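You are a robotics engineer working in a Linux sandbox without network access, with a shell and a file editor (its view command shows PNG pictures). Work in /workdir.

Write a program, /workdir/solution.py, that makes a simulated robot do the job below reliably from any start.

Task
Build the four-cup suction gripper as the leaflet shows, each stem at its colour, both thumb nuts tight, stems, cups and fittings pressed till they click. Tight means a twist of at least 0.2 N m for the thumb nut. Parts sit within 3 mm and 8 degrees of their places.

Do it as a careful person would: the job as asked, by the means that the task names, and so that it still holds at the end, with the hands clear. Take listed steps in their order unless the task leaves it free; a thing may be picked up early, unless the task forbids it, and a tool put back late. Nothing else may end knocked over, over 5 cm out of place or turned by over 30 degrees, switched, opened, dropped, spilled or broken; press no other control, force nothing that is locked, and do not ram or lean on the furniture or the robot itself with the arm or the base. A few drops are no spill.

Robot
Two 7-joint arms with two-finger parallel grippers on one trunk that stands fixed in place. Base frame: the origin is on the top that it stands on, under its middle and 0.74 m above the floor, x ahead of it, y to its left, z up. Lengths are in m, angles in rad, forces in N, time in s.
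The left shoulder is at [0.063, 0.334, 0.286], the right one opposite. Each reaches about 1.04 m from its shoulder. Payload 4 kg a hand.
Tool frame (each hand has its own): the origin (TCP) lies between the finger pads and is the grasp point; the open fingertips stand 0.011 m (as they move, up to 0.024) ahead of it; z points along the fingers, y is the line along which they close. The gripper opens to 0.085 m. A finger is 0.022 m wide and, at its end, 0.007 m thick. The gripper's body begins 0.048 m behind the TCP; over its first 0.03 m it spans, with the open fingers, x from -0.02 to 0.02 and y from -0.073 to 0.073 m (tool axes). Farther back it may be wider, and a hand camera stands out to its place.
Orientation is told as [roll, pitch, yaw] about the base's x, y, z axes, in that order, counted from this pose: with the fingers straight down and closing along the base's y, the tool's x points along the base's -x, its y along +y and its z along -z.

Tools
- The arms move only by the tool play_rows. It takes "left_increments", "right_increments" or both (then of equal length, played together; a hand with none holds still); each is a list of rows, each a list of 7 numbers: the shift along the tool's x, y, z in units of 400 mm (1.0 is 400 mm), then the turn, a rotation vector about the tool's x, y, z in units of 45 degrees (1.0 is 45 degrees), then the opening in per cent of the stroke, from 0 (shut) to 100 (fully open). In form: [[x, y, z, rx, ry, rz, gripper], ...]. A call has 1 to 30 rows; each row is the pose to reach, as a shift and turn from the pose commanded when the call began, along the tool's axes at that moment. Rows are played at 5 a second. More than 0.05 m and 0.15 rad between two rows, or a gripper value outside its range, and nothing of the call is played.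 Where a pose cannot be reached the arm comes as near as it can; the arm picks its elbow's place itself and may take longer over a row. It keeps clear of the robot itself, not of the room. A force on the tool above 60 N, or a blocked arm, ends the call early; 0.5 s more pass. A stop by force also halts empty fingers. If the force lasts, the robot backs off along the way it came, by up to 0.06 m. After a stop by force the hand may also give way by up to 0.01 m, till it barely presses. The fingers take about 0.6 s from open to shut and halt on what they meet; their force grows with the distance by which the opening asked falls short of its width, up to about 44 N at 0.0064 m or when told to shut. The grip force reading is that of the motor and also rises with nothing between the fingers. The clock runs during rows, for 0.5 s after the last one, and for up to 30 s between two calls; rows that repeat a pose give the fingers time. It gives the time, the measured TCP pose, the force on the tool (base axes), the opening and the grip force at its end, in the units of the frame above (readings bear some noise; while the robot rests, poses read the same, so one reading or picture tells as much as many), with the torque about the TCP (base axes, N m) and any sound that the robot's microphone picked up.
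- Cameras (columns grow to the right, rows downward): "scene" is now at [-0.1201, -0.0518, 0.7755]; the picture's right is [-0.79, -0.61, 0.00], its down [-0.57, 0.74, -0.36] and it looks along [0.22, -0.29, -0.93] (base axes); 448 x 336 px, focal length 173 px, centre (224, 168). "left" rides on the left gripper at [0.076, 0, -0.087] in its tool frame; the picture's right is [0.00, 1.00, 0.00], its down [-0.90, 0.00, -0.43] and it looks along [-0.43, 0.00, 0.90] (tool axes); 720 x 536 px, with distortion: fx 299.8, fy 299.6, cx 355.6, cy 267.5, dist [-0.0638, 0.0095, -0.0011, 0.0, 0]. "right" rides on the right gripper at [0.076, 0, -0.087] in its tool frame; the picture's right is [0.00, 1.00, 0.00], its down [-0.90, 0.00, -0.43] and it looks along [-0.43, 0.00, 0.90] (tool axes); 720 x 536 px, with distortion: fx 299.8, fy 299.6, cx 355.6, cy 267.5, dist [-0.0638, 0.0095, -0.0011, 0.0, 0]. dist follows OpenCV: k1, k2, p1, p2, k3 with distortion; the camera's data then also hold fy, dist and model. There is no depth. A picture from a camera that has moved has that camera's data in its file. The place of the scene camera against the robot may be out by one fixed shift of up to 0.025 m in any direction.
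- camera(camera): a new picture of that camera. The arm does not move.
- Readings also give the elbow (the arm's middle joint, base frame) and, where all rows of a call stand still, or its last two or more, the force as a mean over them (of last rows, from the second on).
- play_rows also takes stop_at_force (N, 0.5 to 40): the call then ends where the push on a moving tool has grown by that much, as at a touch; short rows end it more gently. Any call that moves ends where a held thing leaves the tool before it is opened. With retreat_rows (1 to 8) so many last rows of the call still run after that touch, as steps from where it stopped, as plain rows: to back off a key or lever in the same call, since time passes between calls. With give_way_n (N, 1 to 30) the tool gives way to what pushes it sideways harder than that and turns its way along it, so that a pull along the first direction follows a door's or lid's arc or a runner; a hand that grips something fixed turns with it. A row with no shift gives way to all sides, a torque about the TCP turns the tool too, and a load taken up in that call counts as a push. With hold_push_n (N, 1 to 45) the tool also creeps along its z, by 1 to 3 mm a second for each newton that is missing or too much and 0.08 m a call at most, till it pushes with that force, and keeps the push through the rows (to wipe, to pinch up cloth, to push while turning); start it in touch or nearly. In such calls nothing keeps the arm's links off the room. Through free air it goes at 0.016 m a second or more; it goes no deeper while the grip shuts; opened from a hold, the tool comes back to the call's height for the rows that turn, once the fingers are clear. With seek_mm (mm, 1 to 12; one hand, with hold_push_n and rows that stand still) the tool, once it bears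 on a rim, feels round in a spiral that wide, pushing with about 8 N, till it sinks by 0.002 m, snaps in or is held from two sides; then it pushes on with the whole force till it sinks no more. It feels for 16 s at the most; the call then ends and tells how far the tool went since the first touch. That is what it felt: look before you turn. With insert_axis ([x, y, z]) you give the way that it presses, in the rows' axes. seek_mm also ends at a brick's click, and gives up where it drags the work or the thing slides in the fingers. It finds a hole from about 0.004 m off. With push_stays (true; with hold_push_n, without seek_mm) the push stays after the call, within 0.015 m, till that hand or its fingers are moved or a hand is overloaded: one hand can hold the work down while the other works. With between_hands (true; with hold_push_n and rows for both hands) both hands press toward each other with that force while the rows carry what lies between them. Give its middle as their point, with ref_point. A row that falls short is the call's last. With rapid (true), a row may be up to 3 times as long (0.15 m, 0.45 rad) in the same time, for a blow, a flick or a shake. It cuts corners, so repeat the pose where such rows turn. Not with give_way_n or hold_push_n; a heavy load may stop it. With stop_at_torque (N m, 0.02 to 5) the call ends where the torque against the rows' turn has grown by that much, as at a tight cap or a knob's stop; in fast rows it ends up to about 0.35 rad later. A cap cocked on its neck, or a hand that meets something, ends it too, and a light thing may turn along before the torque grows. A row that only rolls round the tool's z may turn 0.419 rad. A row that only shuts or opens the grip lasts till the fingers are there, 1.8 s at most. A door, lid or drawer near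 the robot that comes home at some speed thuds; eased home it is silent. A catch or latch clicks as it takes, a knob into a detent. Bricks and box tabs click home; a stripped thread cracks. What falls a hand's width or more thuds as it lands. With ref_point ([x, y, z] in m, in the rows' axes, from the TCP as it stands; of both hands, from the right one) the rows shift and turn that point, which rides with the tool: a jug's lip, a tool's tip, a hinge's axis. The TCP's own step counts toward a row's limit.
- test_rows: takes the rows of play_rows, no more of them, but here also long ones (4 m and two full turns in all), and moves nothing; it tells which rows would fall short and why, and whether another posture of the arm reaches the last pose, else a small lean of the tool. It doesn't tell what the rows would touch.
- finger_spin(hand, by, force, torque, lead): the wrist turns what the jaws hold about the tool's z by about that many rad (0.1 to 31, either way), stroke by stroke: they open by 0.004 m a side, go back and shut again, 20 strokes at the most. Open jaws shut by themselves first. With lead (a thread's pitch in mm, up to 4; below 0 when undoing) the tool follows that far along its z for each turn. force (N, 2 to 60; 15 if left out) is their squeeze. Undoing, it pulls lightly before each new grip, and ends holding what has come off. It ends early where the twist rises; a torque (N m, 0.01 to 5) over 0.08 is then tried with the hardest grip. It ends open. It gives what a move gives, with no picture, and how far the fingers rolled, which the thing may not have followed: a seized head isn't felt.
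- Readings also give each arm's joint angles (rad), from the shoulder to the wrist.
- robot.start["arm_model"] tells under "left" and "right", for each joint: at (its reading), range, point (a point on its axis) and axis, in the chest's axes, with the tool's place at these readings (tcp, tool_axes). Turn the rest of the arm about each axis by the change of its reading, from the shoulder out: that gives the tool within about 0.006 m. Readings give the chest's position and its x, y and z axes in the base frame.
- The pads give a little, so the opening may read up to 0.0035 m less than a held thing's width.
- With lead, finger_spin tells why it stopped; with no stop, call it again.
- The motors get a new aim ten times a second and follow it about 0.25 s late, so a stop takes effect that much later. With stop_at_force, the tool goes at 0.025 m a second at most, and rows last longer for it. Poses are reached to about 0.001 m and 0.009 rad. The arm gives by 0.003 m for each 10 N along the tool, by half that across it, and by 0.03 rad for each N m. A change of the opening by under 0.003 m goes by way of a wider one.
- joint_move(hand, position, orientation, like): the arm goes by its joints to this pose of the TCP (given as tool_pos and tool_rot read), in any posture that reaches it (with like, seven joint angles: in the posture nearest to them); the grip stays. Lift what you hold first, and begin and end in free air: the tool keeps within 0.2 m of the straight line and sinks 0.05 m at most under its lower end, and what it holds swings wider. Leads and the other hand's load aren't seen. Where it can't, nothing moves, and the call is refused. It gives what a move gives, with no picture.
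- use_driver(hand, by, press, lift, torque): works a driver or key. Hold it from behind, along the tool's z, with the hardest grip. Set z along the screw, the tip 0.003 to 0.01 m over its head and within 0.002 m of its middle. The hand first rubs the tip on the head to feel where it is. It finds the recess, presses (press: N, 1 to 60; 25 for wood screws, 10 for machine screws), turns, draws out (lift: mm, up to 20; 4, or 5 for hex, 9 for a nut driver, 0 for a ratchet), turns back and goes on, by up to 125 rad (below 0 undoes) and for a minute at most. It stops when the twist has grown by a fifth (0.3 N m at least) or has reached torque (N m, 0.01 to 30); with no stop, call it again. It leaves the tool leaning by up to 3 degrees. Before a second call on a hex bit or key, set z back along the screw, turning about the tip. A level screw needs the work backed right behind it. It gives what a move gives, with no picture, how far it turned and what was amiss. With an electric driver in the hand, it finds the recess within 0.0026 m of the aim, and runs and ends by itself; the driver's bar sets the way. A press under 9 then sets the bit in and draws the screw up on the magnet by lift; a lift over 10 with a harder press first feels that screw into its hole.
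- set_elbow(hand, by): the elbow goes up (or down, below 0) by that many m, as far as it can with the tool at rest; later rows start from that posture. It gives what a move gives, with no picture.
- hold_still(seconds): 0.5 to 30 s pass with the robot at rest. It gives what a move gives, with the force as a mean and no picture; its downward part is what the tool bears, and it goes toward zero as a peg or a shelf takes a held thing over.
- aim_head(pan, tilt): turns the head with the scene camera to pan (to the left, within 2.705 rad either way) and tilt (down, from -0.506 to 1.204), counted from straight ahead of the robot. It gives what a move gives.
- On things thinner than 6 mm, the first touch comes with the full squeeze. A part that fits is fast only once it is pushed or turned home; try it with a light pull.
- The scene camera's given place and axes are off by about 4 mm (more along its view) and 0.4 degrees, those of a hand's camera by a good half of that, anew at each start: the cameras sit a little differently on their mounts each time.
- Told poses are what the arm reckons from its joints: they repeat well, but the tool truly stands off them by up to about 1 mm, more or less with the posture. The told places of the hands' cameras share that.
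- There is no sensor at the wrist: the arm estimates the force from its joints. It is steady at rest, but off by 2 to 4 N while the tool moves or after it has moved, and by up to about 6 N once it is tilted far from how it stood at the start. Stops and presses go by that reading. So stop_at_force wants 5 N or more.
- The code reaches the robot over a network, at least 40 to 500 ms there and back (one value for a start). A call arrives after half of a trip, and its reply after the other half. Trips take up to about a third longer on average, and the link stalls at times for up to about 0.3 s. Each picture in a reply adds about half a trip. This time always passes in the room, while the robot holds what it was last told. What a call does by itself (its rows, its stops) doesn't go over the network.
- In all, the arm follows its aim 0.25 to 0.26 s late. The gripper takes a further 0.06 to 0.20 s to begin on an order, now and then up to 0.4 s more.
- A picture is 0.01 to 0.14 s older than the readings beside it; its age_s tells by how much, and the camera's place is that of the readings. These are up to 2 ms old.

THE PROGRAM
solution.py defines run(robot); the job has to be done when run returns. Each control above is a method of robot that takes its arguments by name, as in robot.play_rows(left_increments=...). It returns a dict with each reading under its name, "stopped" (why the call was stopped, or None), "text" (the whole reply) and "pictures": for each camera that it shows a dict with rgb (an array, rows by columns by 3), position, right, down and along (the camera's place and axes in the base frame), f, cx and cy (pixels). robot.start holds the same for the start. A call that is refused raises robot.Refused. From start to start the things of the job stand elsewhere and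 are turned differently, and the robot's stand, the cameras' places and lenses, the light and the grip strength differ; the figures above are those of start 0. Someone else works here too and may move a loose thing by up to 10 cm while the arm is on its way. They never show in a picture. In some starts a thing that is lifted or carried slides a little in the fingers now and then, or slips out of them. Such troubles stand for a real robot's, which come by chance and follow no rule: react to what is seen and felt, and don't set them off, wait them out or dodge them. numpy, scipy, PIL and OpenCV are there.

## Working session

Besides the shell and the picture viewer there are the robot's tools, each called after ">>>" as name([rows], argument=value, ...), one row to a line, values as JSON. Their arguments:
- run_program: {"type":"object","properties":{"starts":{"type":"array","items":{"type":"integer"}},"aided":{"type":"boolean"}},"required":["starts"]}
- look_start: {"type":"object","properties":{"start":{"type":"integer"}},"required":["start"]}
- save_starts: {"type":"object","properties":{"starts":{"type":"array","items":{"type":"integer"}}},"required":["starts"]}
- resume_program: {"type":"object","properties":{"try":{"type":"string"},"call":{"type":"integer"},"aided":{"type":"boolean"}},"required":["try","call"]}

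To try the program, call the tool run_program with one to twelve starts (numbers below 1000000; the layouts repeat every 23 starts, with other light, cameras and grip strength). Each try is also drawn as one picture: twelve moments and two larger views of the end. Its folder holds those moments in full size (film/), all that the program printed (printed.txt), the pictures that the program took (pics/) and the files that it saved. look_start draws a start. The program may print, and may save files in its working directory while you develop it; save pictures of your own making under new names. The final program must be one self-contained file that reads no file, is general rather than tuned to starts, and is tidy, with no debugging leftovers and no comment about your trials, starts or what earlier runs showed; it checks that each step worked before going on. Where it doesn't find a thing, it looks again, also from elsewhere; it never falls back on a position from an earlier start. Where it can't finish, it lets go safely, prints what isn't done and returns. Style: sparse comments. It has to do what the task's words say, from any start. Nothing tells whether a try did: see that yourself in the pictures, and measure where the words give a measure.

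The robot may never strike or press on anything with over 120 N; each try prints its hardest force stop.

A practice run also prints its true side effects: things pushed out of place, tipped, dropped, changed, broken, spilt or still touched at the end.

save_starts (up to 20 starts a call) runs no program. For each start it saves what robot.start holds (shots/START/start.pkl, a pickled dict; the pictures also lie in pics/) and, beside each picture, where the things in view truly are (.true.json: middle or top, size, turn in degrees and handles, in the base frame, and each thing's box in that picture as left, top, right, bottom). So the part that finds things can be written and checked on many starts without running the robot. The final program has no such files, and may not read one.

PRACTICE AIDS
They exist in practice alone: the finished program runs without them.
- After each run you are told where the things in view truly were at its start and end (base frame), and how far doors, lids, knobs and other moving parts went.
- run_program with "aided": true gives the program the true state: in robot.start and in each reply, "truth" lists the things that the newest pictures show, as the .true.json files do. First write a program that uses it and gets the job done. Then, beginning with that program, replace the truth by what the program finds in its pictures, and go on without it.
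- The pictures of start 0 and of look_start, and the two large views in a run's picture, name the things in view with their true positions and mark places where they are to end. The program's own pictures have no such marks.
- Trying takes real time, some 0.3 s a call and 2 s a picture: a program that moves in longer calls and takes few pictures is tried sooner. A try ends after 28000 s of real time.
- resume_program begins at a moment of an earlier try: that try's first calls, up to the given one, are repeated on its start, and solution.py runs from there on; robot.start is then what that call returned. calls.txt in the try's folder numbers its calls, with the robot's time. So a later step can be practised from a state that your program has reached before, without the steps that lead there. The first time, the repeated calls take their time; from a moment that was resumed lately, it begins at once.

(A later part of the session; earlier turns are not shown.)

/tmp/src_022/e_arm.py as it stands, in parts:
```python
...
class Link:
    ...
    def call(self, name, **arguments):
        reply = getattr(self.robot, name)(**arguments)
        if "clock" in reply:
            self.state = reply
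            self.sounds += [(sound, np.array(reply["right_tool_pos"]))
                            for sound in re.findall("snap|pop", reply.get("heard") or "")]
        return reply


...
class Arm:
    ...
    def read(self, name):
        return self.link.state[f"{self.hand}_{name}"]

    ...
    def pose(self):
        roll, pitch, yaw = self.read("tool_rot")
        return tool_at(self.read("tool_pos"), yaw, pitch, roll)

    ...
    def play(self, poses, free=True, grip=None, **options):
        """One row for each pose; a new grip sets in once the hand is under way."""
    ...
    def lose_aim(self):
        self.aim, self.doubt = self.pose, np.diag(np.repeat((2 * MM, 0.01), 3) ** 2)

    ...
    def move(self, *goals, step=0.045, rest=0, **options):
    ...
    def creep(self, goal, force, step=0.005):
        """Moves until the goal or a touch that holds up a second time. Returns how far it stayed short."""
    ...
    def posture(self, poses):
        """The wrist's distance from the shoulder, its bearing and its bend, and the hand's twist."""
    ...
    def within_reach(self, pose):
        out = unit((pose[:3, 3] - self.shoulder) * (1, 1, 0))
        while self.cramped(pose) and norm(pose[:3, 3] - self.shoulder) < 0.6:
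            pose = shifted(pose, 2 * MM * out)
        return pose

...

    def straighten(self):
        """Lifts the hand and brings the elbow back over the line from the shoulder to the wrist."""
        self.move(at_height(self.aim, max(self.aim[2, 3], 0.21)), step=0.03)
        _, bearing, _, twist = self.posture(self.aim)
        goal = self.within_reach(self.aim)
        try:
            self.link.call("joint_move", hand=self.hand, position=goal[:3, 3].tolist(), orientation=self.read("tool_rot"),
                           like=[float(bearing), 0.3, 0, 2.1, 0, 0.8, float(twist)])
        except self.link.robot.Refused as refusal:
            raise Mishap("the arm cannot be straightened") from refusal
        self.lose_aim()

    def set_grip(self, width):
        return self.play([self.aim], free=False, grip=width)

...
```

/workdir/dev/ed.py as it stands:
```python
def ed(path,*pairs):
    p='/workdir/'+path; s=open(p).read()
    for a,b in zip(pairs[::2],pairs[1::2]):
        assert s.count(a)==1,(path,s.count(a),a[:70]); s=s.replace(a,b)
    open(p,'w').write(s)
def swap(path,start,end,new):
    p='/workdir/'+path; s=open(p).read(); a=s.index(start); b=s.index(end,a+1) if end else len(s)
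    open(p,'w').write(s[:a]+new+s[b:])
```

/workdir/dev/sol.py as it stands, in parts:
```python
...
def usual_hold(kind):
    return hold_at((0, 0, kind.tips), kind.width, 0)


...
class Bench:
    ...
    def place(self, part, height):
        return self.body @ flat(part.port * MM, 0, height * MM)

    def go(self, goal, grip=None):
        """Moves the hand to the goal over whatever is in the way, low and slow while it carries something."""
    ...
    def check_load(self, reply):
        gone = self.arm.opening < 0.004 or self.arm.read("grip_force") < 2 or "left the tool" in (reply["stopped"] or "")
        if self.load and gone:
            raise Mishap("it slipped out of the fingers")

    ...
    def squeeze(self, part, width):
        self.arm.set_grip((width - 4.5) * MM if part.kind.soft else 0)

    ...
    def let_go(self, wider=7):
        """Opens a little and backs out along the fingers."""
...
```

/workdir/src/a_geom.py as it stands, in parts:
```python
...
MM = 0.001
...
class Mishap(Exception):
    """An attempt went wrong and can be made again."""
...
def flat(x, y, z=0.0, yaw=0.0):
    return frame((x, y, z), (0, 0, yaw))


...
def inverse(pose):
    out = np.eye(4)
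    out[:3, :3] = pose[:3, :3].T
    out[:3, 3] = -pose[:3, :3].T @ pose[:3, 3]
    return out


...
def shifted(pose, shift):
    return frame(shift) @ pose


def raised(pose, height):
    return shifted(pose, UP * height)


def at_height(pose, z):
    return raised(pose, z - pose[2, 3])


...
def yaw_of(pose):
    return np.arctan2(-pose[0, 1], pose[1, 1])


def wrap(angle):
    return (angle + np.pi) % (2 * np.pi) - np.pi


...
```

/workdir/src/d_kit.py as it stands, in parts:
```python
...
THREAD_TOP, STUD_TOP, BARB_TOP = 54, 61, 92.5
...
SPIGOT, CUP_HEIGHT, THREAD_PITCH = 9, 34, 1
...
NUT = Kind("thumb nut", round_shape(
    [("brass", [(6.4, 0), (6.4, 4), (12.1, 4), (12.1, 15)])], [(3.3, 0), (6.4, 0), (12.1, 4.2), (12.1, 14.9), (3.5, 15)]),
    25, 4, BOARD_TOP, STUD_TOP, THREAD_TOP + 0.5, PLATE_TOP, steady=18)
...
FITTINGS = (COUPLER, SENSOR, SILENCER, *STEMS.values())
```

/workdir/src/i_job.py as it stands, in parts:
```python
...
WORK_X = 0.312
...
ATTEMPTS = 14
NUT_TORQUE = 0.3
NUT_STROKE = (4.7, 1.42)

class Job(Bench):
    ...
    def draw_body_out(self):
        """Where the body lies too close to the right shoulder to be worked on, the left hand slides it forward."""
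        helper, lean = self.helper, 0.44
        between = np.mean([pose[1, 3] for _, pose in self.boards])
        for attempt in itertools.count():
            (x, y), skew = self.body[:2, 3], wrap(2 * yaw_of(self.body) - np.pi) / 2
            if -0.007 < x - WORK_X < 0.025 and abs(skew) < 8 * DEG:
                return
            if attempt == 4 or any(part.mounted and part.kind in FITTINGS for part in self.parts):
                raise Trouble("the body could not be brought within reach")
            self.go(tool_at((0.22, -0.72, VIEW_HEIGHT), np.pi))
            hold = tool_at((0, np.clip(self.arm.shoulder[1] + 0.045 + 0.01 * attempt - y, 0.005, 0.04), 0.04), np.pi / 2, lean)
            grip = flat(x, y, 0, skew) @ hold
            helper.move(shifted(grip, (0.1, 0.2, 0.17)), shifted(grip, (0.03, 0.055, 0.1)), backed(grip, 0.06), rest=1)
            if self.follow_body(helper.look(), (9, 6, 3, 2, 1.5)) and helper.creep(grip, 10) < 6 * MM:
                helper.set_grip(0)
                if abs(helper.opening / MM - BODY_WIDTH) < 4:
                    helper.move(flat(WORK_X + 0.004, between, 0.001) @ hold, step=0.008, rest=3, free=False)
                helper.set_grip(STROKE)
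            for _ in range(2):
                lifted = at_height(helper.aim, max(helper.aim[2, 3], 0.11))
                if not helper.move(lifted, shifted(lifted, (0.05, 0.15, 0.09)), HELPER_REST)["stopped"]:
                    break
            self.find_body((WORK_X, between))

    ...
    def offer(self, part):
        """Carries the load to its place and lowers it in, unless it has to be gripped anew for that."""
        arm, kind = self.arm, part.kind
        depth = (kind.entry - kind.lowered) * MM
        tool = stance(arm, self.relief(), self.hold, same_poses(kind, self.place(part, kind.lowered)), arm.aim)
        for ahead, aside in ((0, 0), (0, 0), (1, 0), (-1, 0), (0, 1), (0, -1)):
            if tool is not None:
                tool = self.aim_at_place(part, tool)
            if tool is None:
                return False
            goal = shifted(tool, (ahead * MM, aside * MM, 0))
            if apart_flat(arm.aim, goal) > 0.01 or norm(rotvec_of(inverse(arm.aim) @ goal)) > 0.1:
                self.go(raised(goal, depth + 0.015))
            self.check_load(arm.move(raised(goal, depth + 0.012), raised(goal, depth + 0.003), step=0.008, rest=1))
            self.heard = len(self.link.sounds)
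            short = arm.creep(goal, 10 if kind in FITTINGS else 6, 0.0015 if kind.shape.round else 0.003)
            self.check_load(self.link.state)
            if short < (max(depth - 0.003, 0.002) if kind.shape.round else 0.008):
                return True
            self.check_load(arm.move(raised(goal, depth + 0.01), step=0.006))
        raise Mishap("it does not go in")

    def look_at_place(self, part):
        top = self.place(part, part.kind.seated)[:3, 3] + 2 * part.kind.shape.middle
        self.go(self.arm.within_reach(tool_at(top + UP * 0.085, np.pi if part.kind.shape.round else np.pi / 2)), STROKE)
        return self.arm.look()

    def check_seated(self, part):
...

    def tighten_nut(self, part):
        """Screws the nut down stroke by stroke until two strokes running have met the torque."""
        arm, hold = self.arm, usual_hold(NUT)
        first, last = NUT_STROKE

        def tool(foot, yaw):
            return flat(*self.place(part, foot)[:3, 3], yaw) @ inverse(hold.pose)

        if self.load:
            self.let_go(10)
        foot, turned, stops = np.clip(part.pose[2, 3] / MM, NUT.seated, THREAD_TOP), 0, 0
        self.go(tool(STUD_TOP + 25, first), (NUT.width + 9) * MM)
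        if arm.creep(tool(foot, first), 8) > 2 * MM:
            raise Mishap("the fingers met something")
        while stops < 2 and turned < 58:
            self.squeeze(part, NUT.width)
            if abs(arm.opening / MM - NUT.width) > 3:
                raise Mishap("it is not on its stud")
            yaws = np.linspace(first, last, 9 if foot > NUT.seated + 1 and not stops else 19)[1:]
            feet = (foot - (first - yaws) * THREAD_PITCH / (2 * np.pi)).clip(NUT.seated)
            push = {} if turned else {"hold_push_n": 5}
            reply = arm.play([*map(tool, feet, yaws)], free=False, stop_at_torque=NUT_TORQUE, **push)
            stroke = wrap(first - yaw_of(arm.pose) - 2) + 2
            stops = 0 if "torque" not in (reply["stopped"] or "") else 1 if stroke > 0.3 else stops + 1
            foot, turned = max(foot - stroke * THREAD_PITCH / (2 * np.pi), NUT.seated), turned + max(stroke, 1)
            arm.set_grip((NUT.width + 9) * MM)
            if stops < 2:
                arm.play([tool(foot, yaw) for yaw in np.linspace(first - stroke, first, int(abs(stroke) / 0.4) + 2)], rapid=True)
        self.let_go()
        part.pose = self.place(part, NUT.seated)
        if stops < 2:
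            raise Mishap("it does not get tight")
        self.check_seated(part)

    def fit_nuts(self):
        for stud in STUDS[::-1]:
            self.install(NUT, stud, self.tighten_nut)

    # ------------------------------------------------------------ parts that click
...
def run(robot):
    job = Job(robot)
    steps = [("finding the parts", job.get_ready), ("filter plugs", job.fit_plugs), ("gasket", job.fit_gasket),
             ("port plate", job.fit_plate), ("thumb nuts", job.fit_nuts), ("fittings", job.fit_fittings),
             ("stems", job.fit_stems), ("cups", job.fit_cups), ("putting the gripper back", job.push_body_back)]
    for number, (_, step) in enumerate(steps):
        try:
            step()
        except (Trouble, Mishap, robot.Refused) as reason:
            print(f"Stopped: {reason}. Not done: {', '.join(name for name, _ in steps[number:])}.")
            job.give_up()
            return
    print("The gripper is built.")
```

```bash
cd /workdir && cat src/g_room.py && cat dev/hooks.py && cat build.sh && cat dev/ed.py
```

```text
# ---------------------------------------------------------------- room for the hand

MAP_CORNER, MAP_CELLS = np.array([-0.05, -1.05]), np.array([620, 1500])
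MARGINS = (1, 3, 6, 10)
STEEPEST_LEAN = 56 * DEG


class Relief:
    """A height map, in cells of a millimetre, of the things on the table."""

    def __init__(self, things):
        points = np.concatenate([np.zeros((1, 3))] + [apply(pose, shape.skin) for shape, pose in things])
        points = points[np.argsort(points[:, 2])]
        heights = np.zeros(MAP_CELLS, np.float32)
        heights[self.cells(points)] = points[:, 2].clip(0)
        self.maps = {0: cv2.morphologyEx(heights, cv2.MORPH_CLOSE, np.ones((3, 3)))}

    @staticmethod
    def cells(points):
        index = ((points[..., :2] - MAP_CORNER) / MM).round().astype(int).clip(0, MAP_CELLS - 1)
        return index[..., 0], index[..., 1]

    def heights(self, points, margin=0):
        if margin not in self.maps:
            disc = cv2.getStructuringElement(cv2.MORPH_ELLIPSE, (2 * margin + 1,) * 2)
            self.maps[margin] = cv2.dilate(self.maps[0], disc)
        return self.maps[margin][self.cells(points)]

    def gaps(self, poses, cloud, margin):
        """For each pose of the cloud: how far it is above whatever lies within the margin (mm) of it."""
        gaps = []
        for batch in np.array_split(poses, len(poses) // 300 + 1):
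            points = cloud @ batch[:, :3, :3].transpose(0, 2, 1) + batch[:, None, :3, 3]
            gaps.append((points[..., 2] - self.heights(points, margin)).min(1))
        return np.concatenate(gaps)

    def elbow_room(self, tools, width):
        """For each tool pose: how many of the margins are free round fingers that hold this width (mm)."""
        room = np.zeros(len(tools), int)
        for passed, margin in enumerate(MARGINS):
            index = np.flatnonzero(room == passed)
            room[index] += self.gaps(tools[index], hand_cloud(width, width + 7), margin) > 0.4 * MM
        return room


def block(low, high, counts):
    points = np.array(list(itertools.product(*map(np.linspace, low, high, counts))))
    return points[(np.isclose(points, low) | np.isclose(points, high)).any(1)]


@lru_cache(None)
def hand_cloud(shut, opened):
    """Points on the hand in the tool frame, its fingers swept between two openings (mm)."""
    finger = block((-11, 0, 0), (11, 1, 42), (7, 4, 13))
    outer = opened / 2 + np.interp(finger[:, 2], (3, 15, 42), (7.3, 14, 16))
    finger = np.c_[finger[:, 0], shut / 2 + finger[:, 1] * (outer - shut / 2), finger[:, 2]]
    knuckles = block((-20, -1, 44), (20, 1, 110), (7, 13, 9))
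    knuckles[:, 1] *= np.interp(knuckles[:, 2], (44, 80), (opened / 2 + 31, 75))
    tip = finger_reach(shut * MM) / MM
    fingers = np.r_[finger, finger * (1, -1, 1), knuckles] * (1, 1, -1) + (0, 0, tip)
    camera = block((45, -22, -112), (92, 22, -80), (6, 6, 4))
    wrist = block((-42, -42, -280), (42, 42, -85), (6, 6, 12))
    return np.r_[fingers, camera, wrist] * MM


@dataclass(eq=False)
class Hold:
    """How a part sits in the hand: its pose in the tool frame, and its width (mm) between the pads."""
    pose: np.ndarray
    width: float
    flaw: float = 0.0

    @property
    def askew(self):
        return np.pi - tilt_of(self.pose)


def hold_at(point, width, depth, angle=0.0, side=0.0, flaw=0.0):
    """The hold that has a point of the part at a depth between the fingers, its axis turned about the pads' normal."""
    pads = frame((side * MM, 0, finger_reach(width * MM) - depth * MM), (0, np.pi + angle, 0))
    return Hold(pads @ frame(-np.array(point) * MM), width, flaw)


def usual_hold(kind):
    return hold_at((0, 0, kind.tips), kind.width, 0)


@lru_cache(None)
def other_holds(kind):
    """The holds that keep a part securely, for when it does not stand free and upright."""
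    shape = kind.shape
    if not shape.round:
        return [hold_at((x, 0, tips), kind.width, 0, angle, flaw=abs(x) / 60 + abs(angle) + tips / 12)
                for x in range(-84, 85, 12) for angle in (0, -0.3, 0.3)
                for tips in (-3, -1, 0.7, 3, 5) if tips < shape.middle[2] / MM]
    holds, middle = [], shape.middle / MM
    skin = shape.skin[shape.skin[:, 1] >= 0] / MM - middle
    spine = skin[(skin[:, 1] == 0) & (skin[:, 0] > 0)]
    for side, depth in itertools.product(range(-16, 17, 4 if middle[2] > 10 else 2), range(-12, 27, 2)):
        for angle in np.arange(-180, 180, 10) * DEG:
            turn = frame((side, 0, -depth), (0, np.pi + angle, 0))
            skin_in, spine_in = (np.minimum(11 - abs(p[:, 0]), -p[:, 2]) for p in (apply(turn, skin), apply(turn, spine * UP)))
            half = skin[skin_in > -2, 1].max(initial=0)
            touch = (spine[:, 0] > half - 0.5) & (spine_in > 0)
            if half > 6 and spine_in[touch].max(initial=0) > 2.9:
                flaw = (0.4 * ramp(spine_in[touch].max(), 8, 3) + 0.2 * ramp(np.ptp(spine[touch, 2]), 12, 0)
                        + abs(spine[touch, 2].mean()) / 60)
                holds.append(hold_at(middle, round(2 * half), depth, angle, side, flaw))
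        bite = min(11 - abs(side), depth)
        if bite > 2.9 and not kind.soft:
            ends = hold_at((0, 0, 0), round(2 * middle[2]), depth, 0, side, 0.2 + 0.5 * ramp(bite, 8, 3))
            holds += [Hold(ends.pose @ frame(rotvec=(sign * np.pi / 2, 0, 0)) @ frame(-shape.middle), ends.width, ends.flaw)
                      for sign in (1, -1)]
    return holds


def same_poses(kind, pose, taking=False):
    """The poses that count as the same for this kind of part; a hand can take any sheet from either side."""
    if kind.shape.round:
        turns = np.arctan2(pose[2, 1], pose[2, 0] + 1e-9) + np.arange(0, 360, 15) * DEG
    else:
        turns = (0, np.pi) if kind is GASKET or taking else (0,)
    return np.array([pose @ flat(0, 0, 0, turn) for turn in turns])


def strain(arm, tools):
    """How awkward each tool pose is; infinite where it is out of the question."""
    lean = np.arccos(-tools[:, 2, 2].clip(-1, 1))
    possible = arm.reaches(tools) & (lean < STEEPEST_LEAN) & (abs(tools[:, 2, 1]) < 0.6)
    return np.where(possible, 0.4 * lean + abs(tools[:, 2, 1]) + 0.06 * arm.posture(tools)[3] ** 2, np.inf)


def stance(arm, relief, hold, places, like=None):
    """The handiest tool pose that holds a part at one of the places, or None."""
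    tools = places @ inverse(hold.pose)
    cost = strain(arm, tools)
    if like is not None:
        cost += 0.3 * (1 - tools[:, :3, 1] @ like[:3, 1])
    tools, cost = tools[cost < np.inf], cost[cost < np.inf]
    room = relief.elbow_room(tools, hold.width)
    return tools[np.where(room > 0, cost - 0.3 * room, np.inf).argmin()] if room.any() else None


def plan_grasp(arm, relief, kind, pose, seats, failed):
    """The tool pose and width to take a part with: if it can be, one that needs no second grip to reach the seats."""
    def more_grips(hold):
        if hold.askew < STEEPEST_LEAN and stance(arm, relief, hold, seats) is not None:
            return 0
        if hold.askew > STEEPEST_LEAN + kind.steady * DEG:
            return 2.5 if hold.askew < 138 * DEG else 4
        hand = apply(inverse(hold.pose), hand_cloud(hold.width, hold.width + 7))
        leaning = same_poses(kind, frame(rotvec=(0, kind.steady * DEG, 0)))[:, 2, :3].T
        return 1 if ((hand @ leaning).min(0) - (kind.shape.hull @ leaning).min(0)).max() > -1.5 * MM else 2.5

    def tried(tools):
        return sum(ramp(np.linalg.norm((tools - tool)[..., :3, :] * (1, 1, 1, 30), axis=(-2, -1)), 1.0, 0.3) for tool in failed)

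    places = same_poses(kind, pose, True)
    if tilt_of(pose) < 12 * DEG:
        tool = stance(arm, relief, usual_hold(kind), places, tool_at((0, 0, 0), np.pi))
        if tool is not None and tried(tool) < 1.5:
            return tool, kind.width
    if kind is PLUG:
        places = np.r_[places, same_poses(kind, turned_over(pose, kind.shape))]
    holds = other_holds(kind)
    tools = np.concatenate([places @ inverse(hold.pose) for hold in holds])
    which = np.repeat(np.arange(len(holds)), len(places))
    widths, flaws = np.array([(hold.width, hold.flaw) for hold in holds])[which].T
    cost = strain(arm, tools) + flaws + tried(tools)
    for width in set(widths):
        index = np.flatnonzero((cost < np.inf) & (widths == width))
        cost[index] += np.array((np.inf, 0.7, 0.3, 0.1, 0))[relief.elbow_room(tools[index], width)]
    for number in set(which[cost < np.inf]):
        cost[which == number] += 0.7 * more_grips(holds[number])
    if cost.min() == np.inf:
        raise Mishap("there is no room for the fingers")
    return tools[cost.argmin()], widths[cost.argmin()]


def free_spots(arm, relief, size):
    """Level squares of this half size that the hand can reach from all sides, nearest first."""
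    spots = np.mgrid[0.16:0.31:0.01, -0.86:0.24:0.01, 0:1].reshape(3, -1).T
    patch = np.mgrid[-size:size:0.006, -size:size:0.006, 0:1].reshape(3, -1).T
    ground = relief.heights(spots[:, None] + patch, 3)
    spots[:, 2] = ground.max(1)
    spots = spots[(np.ptp(ground, axis=1) < MM) & (np.linalg.norm((spots - arm.shoulder)[:, :2], axis=1) > 0.3)
                  & (spots[:, 2] < RACK_TOP * MM)]
    return spots[np.argsort(np.linalg.norm(spots - arm.aim[:3, 3], axis=1) + RANDOM.uniform(0, 0.04, len(spots)))]


def plan_set_down(arm, relief, kind, hold):
    """The tool pose that puts a round part down close by, as nearly upright as it goes, or None."""
    shape = kind.shape
    for tilt in sorted({0, kind.steady / 2, kind.steady, 90, 180}) if shape.round else ():
        for spot in free_spots(arm, relief, 0.026 if tilt < 90 else 0.038)[:120:4]:
            bearing = np.arctan2(*(spot - arm.shoulder)[1::-1])
            place = flat(0, 0, 0, bearing - np.sign(bearing) * 1.2) @ frame(rotvec=(0, tilt * DEG, 0)) @ frame(-shape.middle)
            place = shifted(place, spot - UP * apply(place, shape.skin)[:, 2].min())
            for drop in (0, 3) if tilt < 90 else (0, 3, 7):
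                tool = stance(arm, relief, hold, same_poses(kind, raised(place, drop * MM)))
                if tool is not None:
                    return tool
    return None

VERBOSE[0]=False
import builtins as _b, traceback as _tb, time as _time
def print(*a):
    _b.print(f'#{len(LOG)}',*a); note('!!',*a)
def _p(P): return f"{(P[:3,3]*1000).round(1).tolist()} tilt {tilt_of(P)/DEG:.0f} ax {P[:3,2].round(2).tolist()} yaw {yaw_of(P)/DEG:.1f}"
_M=[]
_fit0,_merit0,_find0,_plan0=fit,merit_of,find,plan_grasp
def fit(*a,**k):
    v,s=_fit0(*a,**k); _M.append(f"fit {s:.2f} {(v*1000).round(1).tolist()}"); return v,s
def merit_of(*a,**k):
    m=_merit0(*a,**k); _M[-1]=f"merit {m:.2f}"; return m
def find(shape,*a,**k):
    n=len(_M); t=_time.process_time(); o=_find0(shape,*a,**k); del _M[n:]
    note('find',next((q.name for q in (PLUG,NUT,CUP,GASKET,PLATE,*FITTINGS) if q.shape is shape),'body' if shape is BODY else 'board'),f'{_time.process_time()-t:.0f}s',[(round(float(m),2),(p[:3,3]*1000).round().astype(int).tolist(),round(tilt_of(p)/DEG)) for m,p in o[:5]]); return o
def plan_grasp(*a):
    t,w=_plan0(*a); note('grasp',_p(t),w); return t,w
def _hook(cls,name,tell,before=None):
    f=getattr(cls,name)
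    def g(s,*a,**k):
        n=len(_M); r='EXC'
        if before: note(name,before(s,*a))
        try: r=f(s,*a,**k); return r
        finally:
            try:
                if tell: note(name,tell(s,r,*a),'|',' ; '.join(_M[n:][-7:]))
            except Exception as e: note(name,'hook failed',e)
            del _M[n:]
    setattr(cls,name,g)
def _dump(s):
    _pk.dump((s.arm.eye.told,s.arm.eye.mount),open('eye_right.pkl','wb'))
    with open('world.pkl','ab') as f: _pk.dump(dict(n=len(LOG),body=s.body,home=s.body_home,boards=[p for _,p in s.boards],sounds=list(s.link.sounds),colours=getattr(s,'colours',None),hold=s.hold and (s.hold.pose,s.hold.width),load=s.load and s.parts.index(s.load),parts=[(p.kind.name,p.pose,p.known,p.standing,p.port,p.mounted) for p in s.parts]),f)
    return ''
_hook(Job,'calibrate',lambda s,r:_dump(s))
_hook(Job,'install',None,lambda s,k,port,f:f'======== {k.name} {port}'+_dump(s))
_hook(Job,'confirm',lambda s,r,p,q:_p(p.pose))
_hook(Job,'measure_hold',lambda s,r,*a:_p(s.hold.pose),lambda s,*a:_p(s.hold.pose)+_dump(s))
_hook(Job,'follow_body',lambda s,r,*a:f'{r} {_p(s.body)}')
_hook(Job,'find_body',lambda s,r,*a:_p(s.body))
_hook(Job,'check_seated',lambda s,r,*a:r)
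_hook(Job,'spot',None,lambda s,*a:_dump(s))
_hook(Job,'settle',lambda s,r,p,*a:f'{_p(p.pose)} standing {p.standing}')
_hook(Job,'pocket_filled',lambda s,r,u,q:f'{u} {r}')
_run0=run
def run(robot):
    try: _run0(robot)
    except Exception: print(_tb.format_exc())
#!/bin/bash
# build.sh            -> final solution.py from src/
# build.sh exp.py     -> src/ + dev/dbg.py + exp.py
cd /workdir
if [ -z "$1" ]; then cat src/*.py > solution.py; else cat src/*.py dev/dbg.py "$@" > solution.py; fi
cat src/*.py > dev/sol.py
python3 -m py_compile solution.py
def ed(path,*pairs):
    p='/workdir/'+path; s=open(p).read()
    for a,b in zip(pairs[::2],pairs[1::2]):
        assert s.count(a)==1,(path,s.count(a),a[:70]); s=s.replace(a,b)
    open(p,'w').write(s)
def swap(path,start,end,new):
    p='/workdir/'+path; s=open(p).read(); a=s.index(start); b=s.index(end,a+1) if end else len(s)
    open(p,'w').write(s[:a]+new+s[b:])
```

```bash
cd /workdir && cat src/d_kit.py && cat /tmp/t3.py && wc -l src/*.py
```

```text
# ---------------------------------------------------------------- the kit (mm; x runs from AIR IN to EXHAUST)

PORTS = (-96, -32, 32, 96)
STUDS = (-64, 64)
AIR_IN, EXHAUST = -128, 128
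FLANGE_TOP, BODY_TOP, GASKET_TOP, PLATE_TOP = 8, 34, 38, 48
THREAD_TOP, STUD_TOP, BARB_TOP = 54, 61, 92.5
BODY_WIDTH, POCKET_DEPTH = 54, 14
BOARD_TOP, RACK_TOP = 8, 20
SPIGOT, CUP_HEIGHT, THREAD_PITCH = 9, 34, 1
MARK_Y = -18


def body_shape():
    shape = Shape().box(284, BODY_WIDTH, 0, BODY_TOP, "pale").box(283, 103, 0, FLANGE_TOP, "", spacing=8.2)
    for x in PORTS:
        shape.ring(10, BODY_TOP, x)
    for x in (AIR_IN, EXHAUST):
        shape.ring(5.25, BODY_TOP, x)
    for x in STUDS:
        shape.turned([(3, BODY_TOP), (3, STUD_TOP - 1)], x=x).ring(3, STUD_TOP - 1, x)
    return shape


def board_shape(racks, pegs=()):
    shape = Shape().box(260, 240, 0, BOARD_TOP, "slate", spacing=8.2)
    for length, width, x, y in racks:
        shape.box(length, width, BOARD_TOP, RACK_TOP, "pale", x, y, spacing=8.2)
    for x in pegs:
        shape.box(5, 5, BOARD_TOP, RACK_TOP, "", x, 8, spacing=8.2)
    return shape


def sheet_shape(thickness, port_radius, colour):
    shape = Shape().box(228, 52, 0, thickness, colour)
    for x in (0, *PORTS):
        shape.ring(port_radius, thickness, x)
    for x in STUDS:
        shape.ring(3.4, thickness, x)
    return shape


def plate_shape():
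    shape = sheet_shape(10, 5.1, "dark")
    for x in PORTS:
        shape.box(25.3, 12.3, 9, 10.2, "vivid", x, MARK_Y, spacing=2.3)
    return shape


def round_shape(sections, rings):
    shape = Shape()
    for colour, profile in sections:
        shape.turned(profile, colour)
    for radius, z in rings:
        shape.ring(radius, z)
    return shape


@dataclass(frozen=True, eq=False)
class Kind:
    name: str
    shape: Shape
    width: float    # where the fingers hold it
    tips: float     # height of the fingertips over its foot
    stands: float   # height of its foot in the kit,
    entry: float    # where it meets the rim of its place,
    lowered: float  # where the hand has brought it in far enough,
    seated: float   # and in the finished gripper
    soft: bool = False
    steady: float = 0.0  # the lean in degrees from which it surely rights itself
    sure: float = 0.38   # the merit that nothing else in a picture reaches


def fitting(name, sections, rings, width, tips, surface):
    spigot = ("brass", [(4, 0), (4.8, 0.9), (4.8, SPIGOT + 0.4)])
    seated = surface - SPIGOT + 0.7
    return Kind(name, round_shape([spigot] + sections, [(4.8, 0.7)] + rings), width, tips,
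                RACK_TOP - SPIGOT, surface, seated + 1.5, seated)


BODY = body_shape()
COLUMN = Shape().turned([(52, 198), (52, 200)])
SHEET_BOARD = board_shape([(10, 142, x, 47) for x in (-80, 80)])
RACK_BOARD = board_shape([(180, 24, 0, -65), (220, 24, 0, 80)], pegs=(-90, -30, 30, 90))
PLUG = Kind("filter plug", round_shape(
    [("white", [(8, 0), (8.9, 0.8), (8.9, 13.2), (8, 14)])], [(8.9, 0.7), (8.9, 13.3)]),
    18, 6.5, BOARD_TOP, BODY_TOP, BODY_TOP - 5.5, BODY_TOP - POCKET_DEPTH, steady=30, sure=0.52)
GASKET = Kind("gasket", sheet_shape(4, 5.95, "orange"), 52, -3, RACK_TOP, STUD_TOP, BODY_TOP + 4.5, BODY_TOP,
              soft=True, sure=0.55)
PLATE = Kind("port plate", plate_shape(), 52, 0.5, RACK_TOP, STUD_TOP, GASKET_TOP + 1.5, GASKET_TOP + 0.4, sure=0.5)
NUT = Kind("thumb nut", round_shape(
    [("brass", [(6.4, 0), (6.4, 4), (12.1, 4), (12.1, 15)])], [(3.3, 0), (6.4, 0), (12.1, 4.2), (12.1, 14.9), (3.5, 15)]),
    25, 4, BOARD_TOP, STUD_TOP, THREAD_TOP + 0.5, PLATE_TOP, steady=18)
COUPLER = fitting(
    "hose coupler",
    [("brass", [(8.6, 9), (8.6, 16)]), ("pale", [(8, 15.6), (8, 37.5)]), ("orange", [(7.5, 37.1), (7.5, 39.5)])],
    [(8, 16), (7.5, 39.5), (4, 39.5)], 16, 26, BODY_TOP)
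SENSOR = fitting(
    "vacuum sensor", [("purple", [(10.3, 9), (10.3, 32.5)]), ("pale", [(3.8, 32.1), (3.8, 34.6)])],
    [(10.3, 9.2), (10.3, 32.5), (3.8, 34.6)], 21, 16, PLATE_TOP)
SILENCER = fitting(
    "brass silencer", [("brass", [(8.6, 9), (8.6, 15), (7.8, 15), (6.2, 42.2)])], [(6.2, 42.2)], 14.5, 26, BODY_TOP)
STEMS = {colour: fitting(
    f"{colour} stem", [(colour, [(7.9, 9), (7.9, 44.4)]), ("brass", [(3.4, 44), (3.4, 52)])],
    [(7.9, 9.3), (7.9, 44.4), (3.4, 52)], 16, 31, PLATE_TOP) for colour in ("red", "yellow", "green", "blue")}
CUP = Kind("bellows cup", round_shape(
    [("teal", [(8.2, 0), (8.2, 11), (13.3, 16), (10, 20), (14.3, 24), (11, 27.5), (17, CUP_HEIGHT)])],
    [(8.2, 0), (13.3, 16), (14.3, 24), (17, CUP_HEIGHT)]),
    34, 12, BOARD_TOP, BARB_TOP, BARB_TOP - 4, BARB_TOP - 8, soft=True, steady=8)
FITTINGS = (COUPLER, SENSOR, SILENCER, *STEMS.values())
import sys,time; sys.path.insert(0,'/workdir/dev')
from mock import *
rng=np.random.default_rng(int(sys.argv[1]))
for kind,port in ((PLUG,96),(NUT,64),(COUPLER,-128),(SENSOR,0),(SILENCER,128),(STEMS['green'],32),(CUP,32)):
  t=time.time(); print(kind.name,len(other_holds(kind)),'holds %.1fs'%(time.time()-t))
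  for trial in range(4):
    r,j=mockjob(); j.body=flat(.315,-.31,0,np.pi/2); part=next(p for p in j.parts if p.kind is kind); part.port=port; rel=j.relief(part)
    tilt=[0,90,90,180][trial]*DEG
    while True:
        P=flat(rng.uniform(.15,.36) if trial else rng.uniform(.16,.24),rng.uniform(-.5,.1) if trial else -.3,0,rng.uniform(0,6.3))@frame(rotvec=(0,tilt,0))@frame(-kind.shape.middle); pts=apply(P,kind.shape.skin); h=rel.heights(pts)
        if np.ptp(h)<1e-3: P=raised(P,h[0]-pts[:,2].min()); break
    seats=same_poses(kind,j.place(part,kind.lowered)); out=f'  {P[:3,3].round(2)} ax{P[:3,2].round(1)}:'; t=time.time()
    for k in range(5):
        try: tool,w=plan_grasp(j.arm,rel,kind,P,seats,[])
        except Mishap as e: out+=' NOGRASP'; break
        H=inverse(tool)@P
        if kind is PLUG and H[2,2]>.1: H=turned_over(H,PLUG.shape)
        hold=Hold(H,w); out+=f' [lean {180-tilt_of(tool)/DEG:.0f} a {hold.askew/DEG:.0f} w {w:.0f}]'; j.arm.aim=tool
        s=stance(j.arm,rel,hold,seats)
        if s is not None: out+=' mount'; break
        try: d=plan_set_down(j.arm,rel,kind,hold)
        except Trouble: out+=' NOPLACE'; break
        P=d@H; pts=apply(P,kind.shape.skin); P=raised(P,rel.heights(pts).max()-pts[:,2].min()); out+=f' down{P[:2,3].round(2)} t{tilt_of(P)/DEG:.0f}'
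    print(out,'%.0fs'%(time.time()-t))
  112 src/a_geom.py
  120 src/b_shot.py
  209 src/c_fit.py
  112 src/d_kit.py
  167 src/e_arm.py
  186 src/f_find.py
  206 src/g_room.py
  217 src/h_hand.py
  480 src/i_job.py
 1809 total
```

```bash
cd /workdir && diff /tmp/src_022/i_job.py src/i_job.py; ls runs | tail -20; grep -n "======== thumb" runs/022_start34/trace.txt | head; cat dev/tr.sh
```

```text
209c209
<             if best[0] > SURE_MERIT:
---
>             if best[0] > part.kind.sure:
019_start28
020_start23
020_start24
020_start25
020_start26
020_start27
020_start28
021_start25
022_start29
022_start30
022_start31
022_start32
022_start33
022_start34
022_start35
022_start36
022_start37
022_start38
022_start39
022_start40
596:   install ======== thumb nut 64
690:   install ======== thumb nut -64
#!/bin/bash
# tr.sh 20 24 from to [width]
awk -v a=$3 -v b=$4 '/^#/{n=substr($1,2)+0} n>=a&&n<=b' /workdir/runs/$(printf %03d $1)_start$2/trace.txt | grep -v 'camera right' | sed -E 's/ T\[[^]]*\]//; s/, /,/g; s/stop_at_force/saf/; s/stop_at_torque/sat/; s/  +/ /g' | tr -d "'" | cut -c1-${5:-190}
```

```bash
cd /workdir && sed -n 596,690p runs/022_start34/trace.txt | cut -c1-230 | sed -E 's/, /,/g; s/  +/ /g' | tail -62
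```

```text
#435 885.8 r {'stop_at_torque': 0.3} p[311.0,-241.0,79.3] r[0.002,-0.003,1.408] F[-2.7,0.3,1.8] T[0.17,0.06,0.12] o0.0243 g20.7 
#436 886.9 r p[311.9,-241.8,79.2] r[0.002,-0.003,1.415] F[0.1,-1.0,1.7] T[0.13,0.1,0.06] o0.0336 g0.1 
#437 890.1 r {'rapid': True} p[312.1,-241.6,80.1] r[0.002,0.002,-1.588] F[-0.5,-0.2,2.6] T[-0.05,-0.1,0.11] o0.0336 g0.0 
#438 891.2 r p[311.0,-241.2,79.9] r[0.0,0.002,-1.59] F[-2.1,-0.3,1.5] T[0.01,0.13,0.11] o0.0253 g20.5 
#439 894.2 r {'stop_at_torque': 0.3} p[311.1,-241.5,78.4] r[0.002,-0.002,1.411] F[-4.1,1.5,2.9] T[-0.02,-0.03,0.1] o0.0243 g20.5 
#440 895.7 r p[311.3,-241.5,78.5] r[0.0,-0.003,1.409] F[0.0,-1.4,1.8] T[0.12,-0.01,0.06] o0.0336 g0.0 
#441 899.0 r {'rapid': True} p[311.8,-241.5,79.0] r[0.002,-0.001,-1.587] F[0.0,-0.7,1.8] T[0.0,0.11,0.12] o0.0336 g0.1 
#442 900.2 r p[311.1,-241.6,78.6] r[-0.002,0.0,-1.586] F[-3.5,-0.6,3.2] T[0.06,0.05,0.14] o0.0253 g20.9 
#443 903.2 r {'stop_at_torque': 0.3} p[310.9,-241.5,77.7] r[0.002,-0.005,1.412] F[-4.1,0.8,2.3] T[0.05,0.06,-0.06] o0.0243 g20.9 
#444 905.6 r p[310.9,-241.5,77.6] r[0.001,-0.005,1.407] F[-0.1,-1.6,2.4] T[0.17,0.11,-0.09] o0.0336 g0.0 
#445 908.9 r {'rapid': True} p[312.1,-241.3,78.6] r[-0.003,-0.002,-1.583] F[0.2,-0.9,2.3] T[0.11,0.02,0.07] o0.0336 g0.0 
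#446 910.1 r p[311.1,-241.1,78.6] r[-0.005,-0.002,-1.587] F[-1.9,0.0,2.9] T[-0.04,0.13,0.1] o0.0253 g20.9 
#447 913.1 r {'stop_at_torque': 0.3} p[310.9,-240.9,77.5] r[0.002,-0.007,1.412] F[-2.0,2.4,3.7] T[0.09,0.05,0.18] o0.0243 g21.1 
#448 914.6 r p[311.0,-240.9,77.5] r[0.002,-0.007,1.408] F[-0.6,-0.4,1.2] T[0.06,-0.1,0.21] o0.0336 g0.1 
#449 917.8 r {'rapid': True} p[312.6,-241.9,78.0] r[-0.004,0.0,-1.579] F[-0.3,-0.9,1.5] T[0.0,-0.03,0.17] o0.0336 g0.0 
#450 919.1 r p[311.0,-242.1,77.7] r[-0.009,-0.002,-1.585] F[-2.5,-2.5,2.2] T[-0.06,0.03,0.14] o0.0253 g20.5 
#451 922.2 r {'stop_at_torque': 0.3} p[311.0,-241.5,76.6] r[0.0,-0.007,1.412] F[-5.9,0.8,3.4] T[0.05,-0.2,0.15] o0.0243 g20.7 
#452 924.6 r p[311.0,-241.5,76.6] r[0.0,-0.007,1.412] F[-0.6,-0.4,2.4] T[0.01,-0.09,0.15] o0.0336 g0.1 
#453 927.8 r {'rapid': True} p[311.9,-241.5,77.0] r[0.0,0.005,-1.583] F[-0.1,0.0,2.7] T[-0.14,-0.1,0.14] o0.0336 g0.1 
#454 928.9 r p[310.7,-241.3,77.8] r[-0.002,0.005,-1.584] F[-3.0,-0.2,4.5] T[-0.08,-0.14,0.15] o0.0253 g20.7 
#455 931.9 r {'stop_at_torque': 0.3} p[310.8,-240.8,76.6] r[0.002,-0.005,1.412] F[-3.1,2.2,2.5] T[0.07,-0.03,0.17] o0.0243 g21.1 
#456 933.1 r p[312.0,-241.4,76.7] r[-0.002,-0.003,1.415] F[-2.2,0.1,0.4] T[-0.02,-0.2,0.18] o0.0336 g0.1 
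#457 936.4 r {'rapid': True} p[312.3,-241.8,76.7] r[0.0,0.0,-1.58] F[-0.7,-0.4,2.1] T[-0.05,-0.04,0.07] o0.0336 g0.1 
#458 937.5 r p[310.4,-241.1,76.8] r[-0.002,0.0,-1.583] F[-3.2,2.1,4.3] T[-0.24,0.02,0.14] o0.0253 g21.1 
#459 940.5 r {'stop_at_torque': 0.3} p[310.3,-240.7,75.9] r[0.002,-0.005,1.41] F[-4.6,0.1,1.9] T[0.05,-0.16,0.18] o0.0243 g20.7 
#460 942.1 r p[311.9,-241.7,76.9] r[0.002,-0.005,1.417] F[-1.0,-0.6,1.9] T[-0.01,-0.06,0.17] o0.0336 g0.0 
#461 945.3 r {'rapid': True} p[312.0,-242.2,76.2] r[0.0,0.001,-1.579] F[-1.3,-0.3,1.6] T[-0.06,-0.14,0.11] o0.0336 g0.1 
#462 946.5 r p[310.4,-241.7,76.0] r[-0.005,0.002,-1.59] F[-2.6,1.1,3.7] T[-0.17,0.19,0.07] o0.0253 g20.5 
#463 951.2 r {'stop_at_torque': 0.3} p[310.4,-241.6,75.7] r[0.003,-0.004,1.414] F[-3.9,0.3,3.2] T[0.05,-0.09,0.06] o0.0243 g21.2 
#464 952.2 r p[312.0,-241.5,76.5] r[0.003,-0.004,1.412] F[-0.7,0.5,2.5] T[-0.21,-0.02,0.01] o0.0336 g0.0 
#465 955.5 r {'rapid': True} p[312.1,-241.7,75.7] r[0.001,0.0,-1.585] F[-0.7,-1.2,2.0] T[0.12,-0.11,0.09] o0.0336 g0.1 
#466 956.7 r p[310.3,-241.5,75.5] r[-0.004,-0.002,-1.589] F[-3.6,0.3,4.5] T[-0.07,0.02,0.11] o0.0253 g21.4 
#467 961.0 r {'stop_at_torque': 0.3} p[310.1,-242.3,74.8] r[0.002,-0.004,1.423] F[-4.0,0.3,3.0] T[-0.09,-0.13,0.25] o0.0243 g21.0 
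#468 962.6 r p[311.9,-240.8,75.9] r[0.002,-0.003,1.412] F[1.0,0.8,0.9] T[-0.26,0.06,0.05] o0.0336 g0.1 
#469 966.0 r {'rapid': True} p[312.0,-240.9,76.1] r[0.0,0.002,-1.588] F[-0.8,-0.2,2.3] T[0.02,-0.16,0.1] o0.0336 g0.0 
#470 967.2 r p[310.3,-241.0,76.1] r[-0.005,0.002,-1.586] F[-3.1,-1.2,3.8] T[0.2,0.08,0.13] o0.0253 g21.2 
#471 968.5 r {'stop_at_torque': 0.3} p[310.0,-241.9,75.9] r[0.002,-0.002,-1.814] F[-1.2,1.4,1.5] T[-0.06,-0.24,0.24] o0.0243 g19.9 {'stopped': 'row 3: torque'}
#472 970.0 r p[310.0,-241.9,75.8] r[0.002,-0.002,-1.814] F[-0.3,-0.2,1.4] T[-0.02,-0.09,0.12] o0.0336 g0.0 
#473 971.1 r {'rapid': True} p[312.3,-241.6,76.2] r[0.002,0.001,-1.587] F[-1.9,-0.2,2.3] T[-0.06,-0.33,0.11] o0.0336 g0.1 
#474 972.2 r p[310.2,-241.8,75.8] r[-0.005,0.002,-1.581] F[-3.0,0.0,2.2] T[0.02,-0.03,0.17] o0.0253 g21.0 
#475 978.5 r {'stop_at_torque': 0.3} p[310.1,-242.5,74.7] r[0.01,0.005,1.424] F[-5.1,-1.8,2.1] T[0.07,-0.04,0.22] o0.0248 g20.9 
#476 980.4 r p[310.1,-242.5,74.7] r[0.009,0.004,1.421] F[0.3,-0.8,1.4] T[-0.02,0.08,0.16] o0.0339 g0.0 
#477 983.9 r {'rapid': True} p[312.3,-241.6,75.1] r[-0.007,0.0,-1.578] F[-1.0,-0.5,2.6] T[-0.03,-0.2,0.09] o0.0339 g0.0 
#478 985.0 r p[310.5,-241.8,74.7] r[-0.012,0.0,-1.578] F[-2.4,0.3,3.8] T[-0.13,0.1,0.07] o0.0256 g20.8 
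#479 986.3 r {'stop_at_torque': 0.3} p[310.0,-242.2,74.9] r[-0.005,-0.002,-1.88] F[-1.0,0.9,2.6] T[-0.3,-0.15,0.18] o0.0248 g21.3 {'stopped': 'row 3: torque'}
#480 987.8 r p[309.9,-242.1,74.7] r[-0.006,-0.004,-1.883] F[-0.6,0.9,2.6] T[-0.38,-0.05,0.13] o0.0339 g0.0 
#481 988.9 r {'rapid': True} p[312.3,-241.3,75.9] r[-0.005,0.002,-1.59] F[-0.5,-0.5,2.5] T[-0.07,-0.11,0.15] o0.0339 g0.1 
#482 990.2 r p[310.4,-241.3,75.8] r[-0.009,-0.002,-1.59] F[-2.6,-0.5,2.9] T[0.07,0.17,0.09] o0.0256 g20.7 
#483 991.5 r {'stop_at_torque': 0.3} p[309.9,-241.8,75.5] r[-0.001,-0.005,-1.911] F[-1.1,-0.4,2.5] T[-0.11,-0.1,0.22] o0.0248 g20.6 {'stopped': 'row 4: torque'}
#484 992.6 r p[309.9,-241.8,75.5] r[-0.001,-0.005,-1.911] F[0.2,-0.1,1.4] T[-0.14,0.01,0.17] o0.0339 g0.1 
#485 993.7 r {'rapid': True} p[312.5,-241.7,75.7] r[-0.005,0.002,-1.587] F[0.2,-0.3,1.6] T[-0.12,-0.06,0.06] o0.0339 g0.0 
#486 994.9 r p[310.3,-241.6,76.0] r[-0.007,0.0,-1.587] F[-3.0,0.4,2.1] T[-0.18,0.06,0.02] o0.0256 g21.0 
#487 996.2 r {'stop_at_torque': 0.3} p[310.0,-241.7,75.6] r[0.0,-0.004,-1.883] F[0.6,-0.7,2.6] T[-0.02,0.13,0.1] o0.0248 g20.1 {'stopped': 'row 3: torque'}
#488 997.3 r p[310.0,-241.7,75.5] r[0.0,-0.004,-1.883] F[0.9,-0.4,3.1] T[-0.02,0.12,0.07] o0.0339 g0.0 
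#489 998.5 r p[310.6,-241.4,106.2] r[0.0,-0.002,-1.883] F[-0.8,-1.2,2.4] T[-0.02,-0.08,0.12] o0.0339 g0.0 
#490 1000.0 r p[310.2,-241.3,209.8] r[-0.004,-0.003,-1.882] F[-0.6,-0.3,1.5] T[-0.06,-0.06,0.05] o0.0339 g0.0 
#491 1005.4 r joint_move {'position': [0.3198508493659366,-0.23785041100968757,0.20990144105631306],'orientation': [-0.004,-0.003,-1.882],'like': [0.3597327548270843,0.3,0,2.1,0,0.8,0.8993536845595118]} p[319.7,-237.8
#492 1009.0 r p[311.9,-241.8,147.7] r[0.0,0.0,3.14] F[0.4,-0.7,3.0] T[-0.04,0.06,0.2] o0.0851 g0.1 
#493 camera right 
 follow_body True [311.2,-305.1,0.0] tilt 0 ax [0.0,0.0,1.0] yaw 90.1 | fit 0.73 [0.5,0.6,0.0,6.2]
 check_seated None | fit 0.91 [-0.4,0.0,0.6,-9.1,23.1,-0.1] ; merit 0.68
 install ======== thumb nut -64
```

```bash
cd /workdir && cat > /tmp/e1.py <<'EOF'
from ed import *
swap('src/i_job.py','    def tighten_nut','    def fit_nuts','''    def tighten_nut(self, part):
        """Screws the nut down until the torque keeps ending the strokes, then nips it up."""
        arm, opened = self.arm, (NUT.width + 9) * MM
        first, last = NUT_STROKE

        def tool(foot, turn=0.0):
            height = max(foot - turn * THREAD_PITCH / (2 * np.pi), NUT.seated)
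            return flat(*self.place(part, height)[:3, 3], first - turn) @ inverse(usual_hold(NUT).pose)

        def stroke(foot, length, pace, torque, **options):
            self.squeeze(part, NUT.width)
            if abs(arm.opening / MM - NUT.width) > 3:
                raise Mishap("it is not on its stud")
            turns = np.linspace(0, length, int(length / pace) + 2)
            reply = arm.play([tool(foot, turn) for turn in turns], free=False, stop_at_torque=torque, **options)
            arm.set_grip(opened)
            return wrap(first - yaw_of(arm.pose) - 2) + 2, "torque" in (reply["stopped"] or "")

        if self.load:
            self.let_go(10)
        foot, stops = np.clip(part.pose[2, 3] / MM, NUT.seated, THREAD_TOP), 0
        self.go(tool(STUD_TOP + 25), opened)
        if arm.creep(tool(foot), 8) > 2 * MM:
            raise Mishap("the fingers met something")
        for number in range(NUT_STROKES):
            near = foot < NUT.seated + 1
            if stops >= (2 if near else 4):
                stroke(foot, 1.3, 0.1, NIP_TORQUE)
                self.let_go()
                return self.check_seated(part)
            options = {"hold_push_n": 5} if number == 0 else {} if near or stops else {"rapid": True}
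            turn, stopped = stroke(foot, first - last, 0.42 if "rapid" in options else 0.14, NUT_TORQUE, **options)
            foot, stops = max(foot - turn * THREAD_PITCH / (2 * np.pi), NUT.seated), max(stops + 2 * stopped - 1, 0)
            backs = np.r_[np.linspace(turn, 0, int(abs(turn) / 0.42) + 2), 0]
            arm.play([at_height(tool(foot, back), tool(foot)[2, 3]) for back in backs], rapid=True)
        raise Mishap("it does not get tight")

''')
ed('src/i_job.py','NUT_TORQUE = 0.3\nNUT_STROKE = (4.7, 1.42)','NUT_TORQUE, NIP_TORQUE = 0.25, 0.4\nNUT_STROKE, NUT_STROKES = (4.7, 1.42), 24',
'if -0.007 < x - WORK_X < 0.025','if -0.012 < x - WORK_X < 0.025',
'flat(WORK_X + 0.004, between, 0.001)','flat(WORK_X + 0.012, between, 0.001)',
'''            short = arm.creep(goal, 10 if kind in FITTINGS else 6, 0.0015 if kind.shape.round else 0.003)
            self.check_load(self.link.state)
            if short < (max(depth - 0.003, 0.002) if kind.shape.round else 0.008):
                return True
''','''            if kind.shape.round:
                entered = arm.creep(goal, 10 if kind in FITTINGS else 6, 0.0015) < max(depth - 0.003, 0.002)
            else:
                entered = self.lower_sheet(kind, goal)
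            self.check_load(self.link.state)
            if entered:
                return True
''',
'''    def look_at_place(''','''    def lower_sheet(self, kind, goal):
        """The studs get thicker on the way down: there the sheet is rubbed round until it slips over."""
        arm, step = self.arm, raised(goal, (STUD_STEP - kind.lowered) * MM)
        if arm.creep(raised(step, 0.002), 6, 0.002) > 0.002:
            return False
        for inner, outer in ((0.4, 1.3), (0.8, 2.0), (1.2, 2.6)):
            low = at_height(goal, min(step[2, 3], arm.pose[2, 3]) - 0.002)
            spiral = np.linspace(inner, outer, 29) * MM * np.exp(0.63j * np.arange(29))
            arm.play([shifted(low, (point.real, point.imag, 0)) for point in spiral] + [low], free=False)
            if arm.creep(goal, 6, 0.002) < 0.0025:
                return True
        return False

    def look_at_place(''',
'except (Trouble, Mishap, robot.Refused) as reason','except (Trouble, Mishap) as reason')
ed('src/d_kit.py','THREAD_TOP, STUD_TOP, BARB_TOP = 54, 61, 92.5','STUD_STEP, THREAD_TOP, STUD_TOP, BARB_TOP = 49, 54, 61, 92.5')
ed('src/e_arm.py','''        reply = getattr(self.robot, name)(**arguments)
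''','''        try:
            reply = getattr(self.robot, name)(**arguments)
        except self.robot.Refused as refusal:
            raise Mishap(f"the robot refused a move ({refusal})") from refusal
''')
swap('src/e_arm.py','    def straighten','    def set_grip','''    def straighten(self):
        """Lifts the hand and, if the robot lets it, brings the elbow back over the line from shoulder to wrist."""
        for height in (0.21, 0.24, 0.28):
            self.move(self.within_reach(at_height(self.aim, max(self.aim[2, 3], height))), step=0.03)
            _, bearing, _, twist = self.posture(self.aim)
            with suppress(Mishap):
                self.link.call("joint_move", hand=self.hand, position=self.aim[:3, 3].tolist(),
                               orientation=self.read("tool_rot"), like=[float(bearing), 0.3, 0, 2.1, 0, 0.8, float(twist)])
                return self.lose_aim()

''')
EOF
PYTHONPATH=dev python3 /tmp/e1.py; head -20 src/a_geom.py; dev/tr.sh 22 34 938 956 250; grep -n -i "refus" runs/022_start*/trace.txt runs/022_start*/printed.txt | cut -c1-400
```

```text
"""Builds the four-cup suction gripper in the order of its leaflet."""
import itertools
import re
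from dataclasses import dataclass, field
from functools import cached_property, lru_cache

import cv2
import numpy as np
from scipy import ndimage
from scipy.spatial import KDTree
from scipy.spatial.transform import Rotation

MM = 0.001
DEG = np.pi / 180
UP = np.array([0.0, 0.0, 1.0])


class Mishap(Exception):
    """An attempt went wrong and can be made again."""

#938 1857.6 r {saf: 6} p[261.4,-556.2,45.2] r[-0.008,0.88,-2.855] F[-2.0,-1.1,5.0] o0.0157 g21.6 {stopped: row 9: force}
#939 1858.7 r p[261.4,-556.2,45.1] r[-0.008,0.88,-2.855] F[-1.9,-0.7,3.9] o0.0301 g0.0 
#940 1860.0 r p[236.2,-563.3,67.0] r[-0.007,0.88,-2.855] F[-1.6,-0.2,1.2] o0.0301 g0.0 
#941 1863.9 r p[281.3,-550.3,159.9] r[0.0,-0.005,-2.504] F[-0.9,0.0,1.3] o0.0851 g0.1 
#943 1867.5 r p[280.3,-550.7,159.2] r[0.002,-0.002,2.681] F[-0.7,0.3,1.6] o0.0851 g0.2 
#945 1871.1 r p[280.3,-550.8,159.8] r[0.002,-0.002,1.581] F[-0.1,-0.9,2.7] o0.0851 g0.0 
 spot 
 find green stem 2s [(0.47,[280,-551,62],179)]
 settle [279.9,-550.7,61.7] tilt 179 ax [-0.0,-0.01,-1.0] yaw -156.2 standing False | 
 grasp [285.0,-560.4,44.8] tilt 130 ax [-0.36,0.67,-0.65] yaw 118.4 16.0
#947 1878.0 r p[280.0,-550.2,209.9] r[0.0,0.0,1.581] F[-1.8,0.7,1.4] o0.0851 g0.0 
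 !! green stem: the arm cannot be straightened; trying again
#948 1879.9 r p[280.0,-550.4,209.5] r[0.002,-0.002,1.581] F[0.2,-0.2,0.9] o0.0851 g0.0 
#949 1891.9 r joint_move {position: [0.28000143478990536,-0.5504962839918125,0.20990856992550386],orientation: [0.002,-0.002,1.581],like: [-0.773388925752162,0.3,0,2.1,0,0.8,-0.7889790259977429]} p[280.4,-550.6,209.8] r[0.005,0.002,1.579] F[-1.2,-0.1
#950 1893.6 r p[279.1,-550.1,159.9] r[-0.002,-0.005,1.579] F[-0.6,0.3,3.6] o0.0851 g0.0 
#952 1897.2 r p[279.9,-550.8,160.2] r[0.002,-0.002,2.677] F[-0.8,1.0,0.4] o0.0851 g0.0 
#954 1900.9 r p[279.8,-551.2,159.6] r[0.004,0.005,-2.506] F[-1.0,0.2,0.4] o0.0851 g0.1 
 spot 
 find green stem 2s [(0.43,[279,-551,61],179),(0.16,[279,-571,45],155)]
#956 1906.0 r p[240.0,-600.1,159.8] r[0.001,-0.002,-2.629] F[-0.6,-0.6,1.3] o0.0851 g0.1 
```

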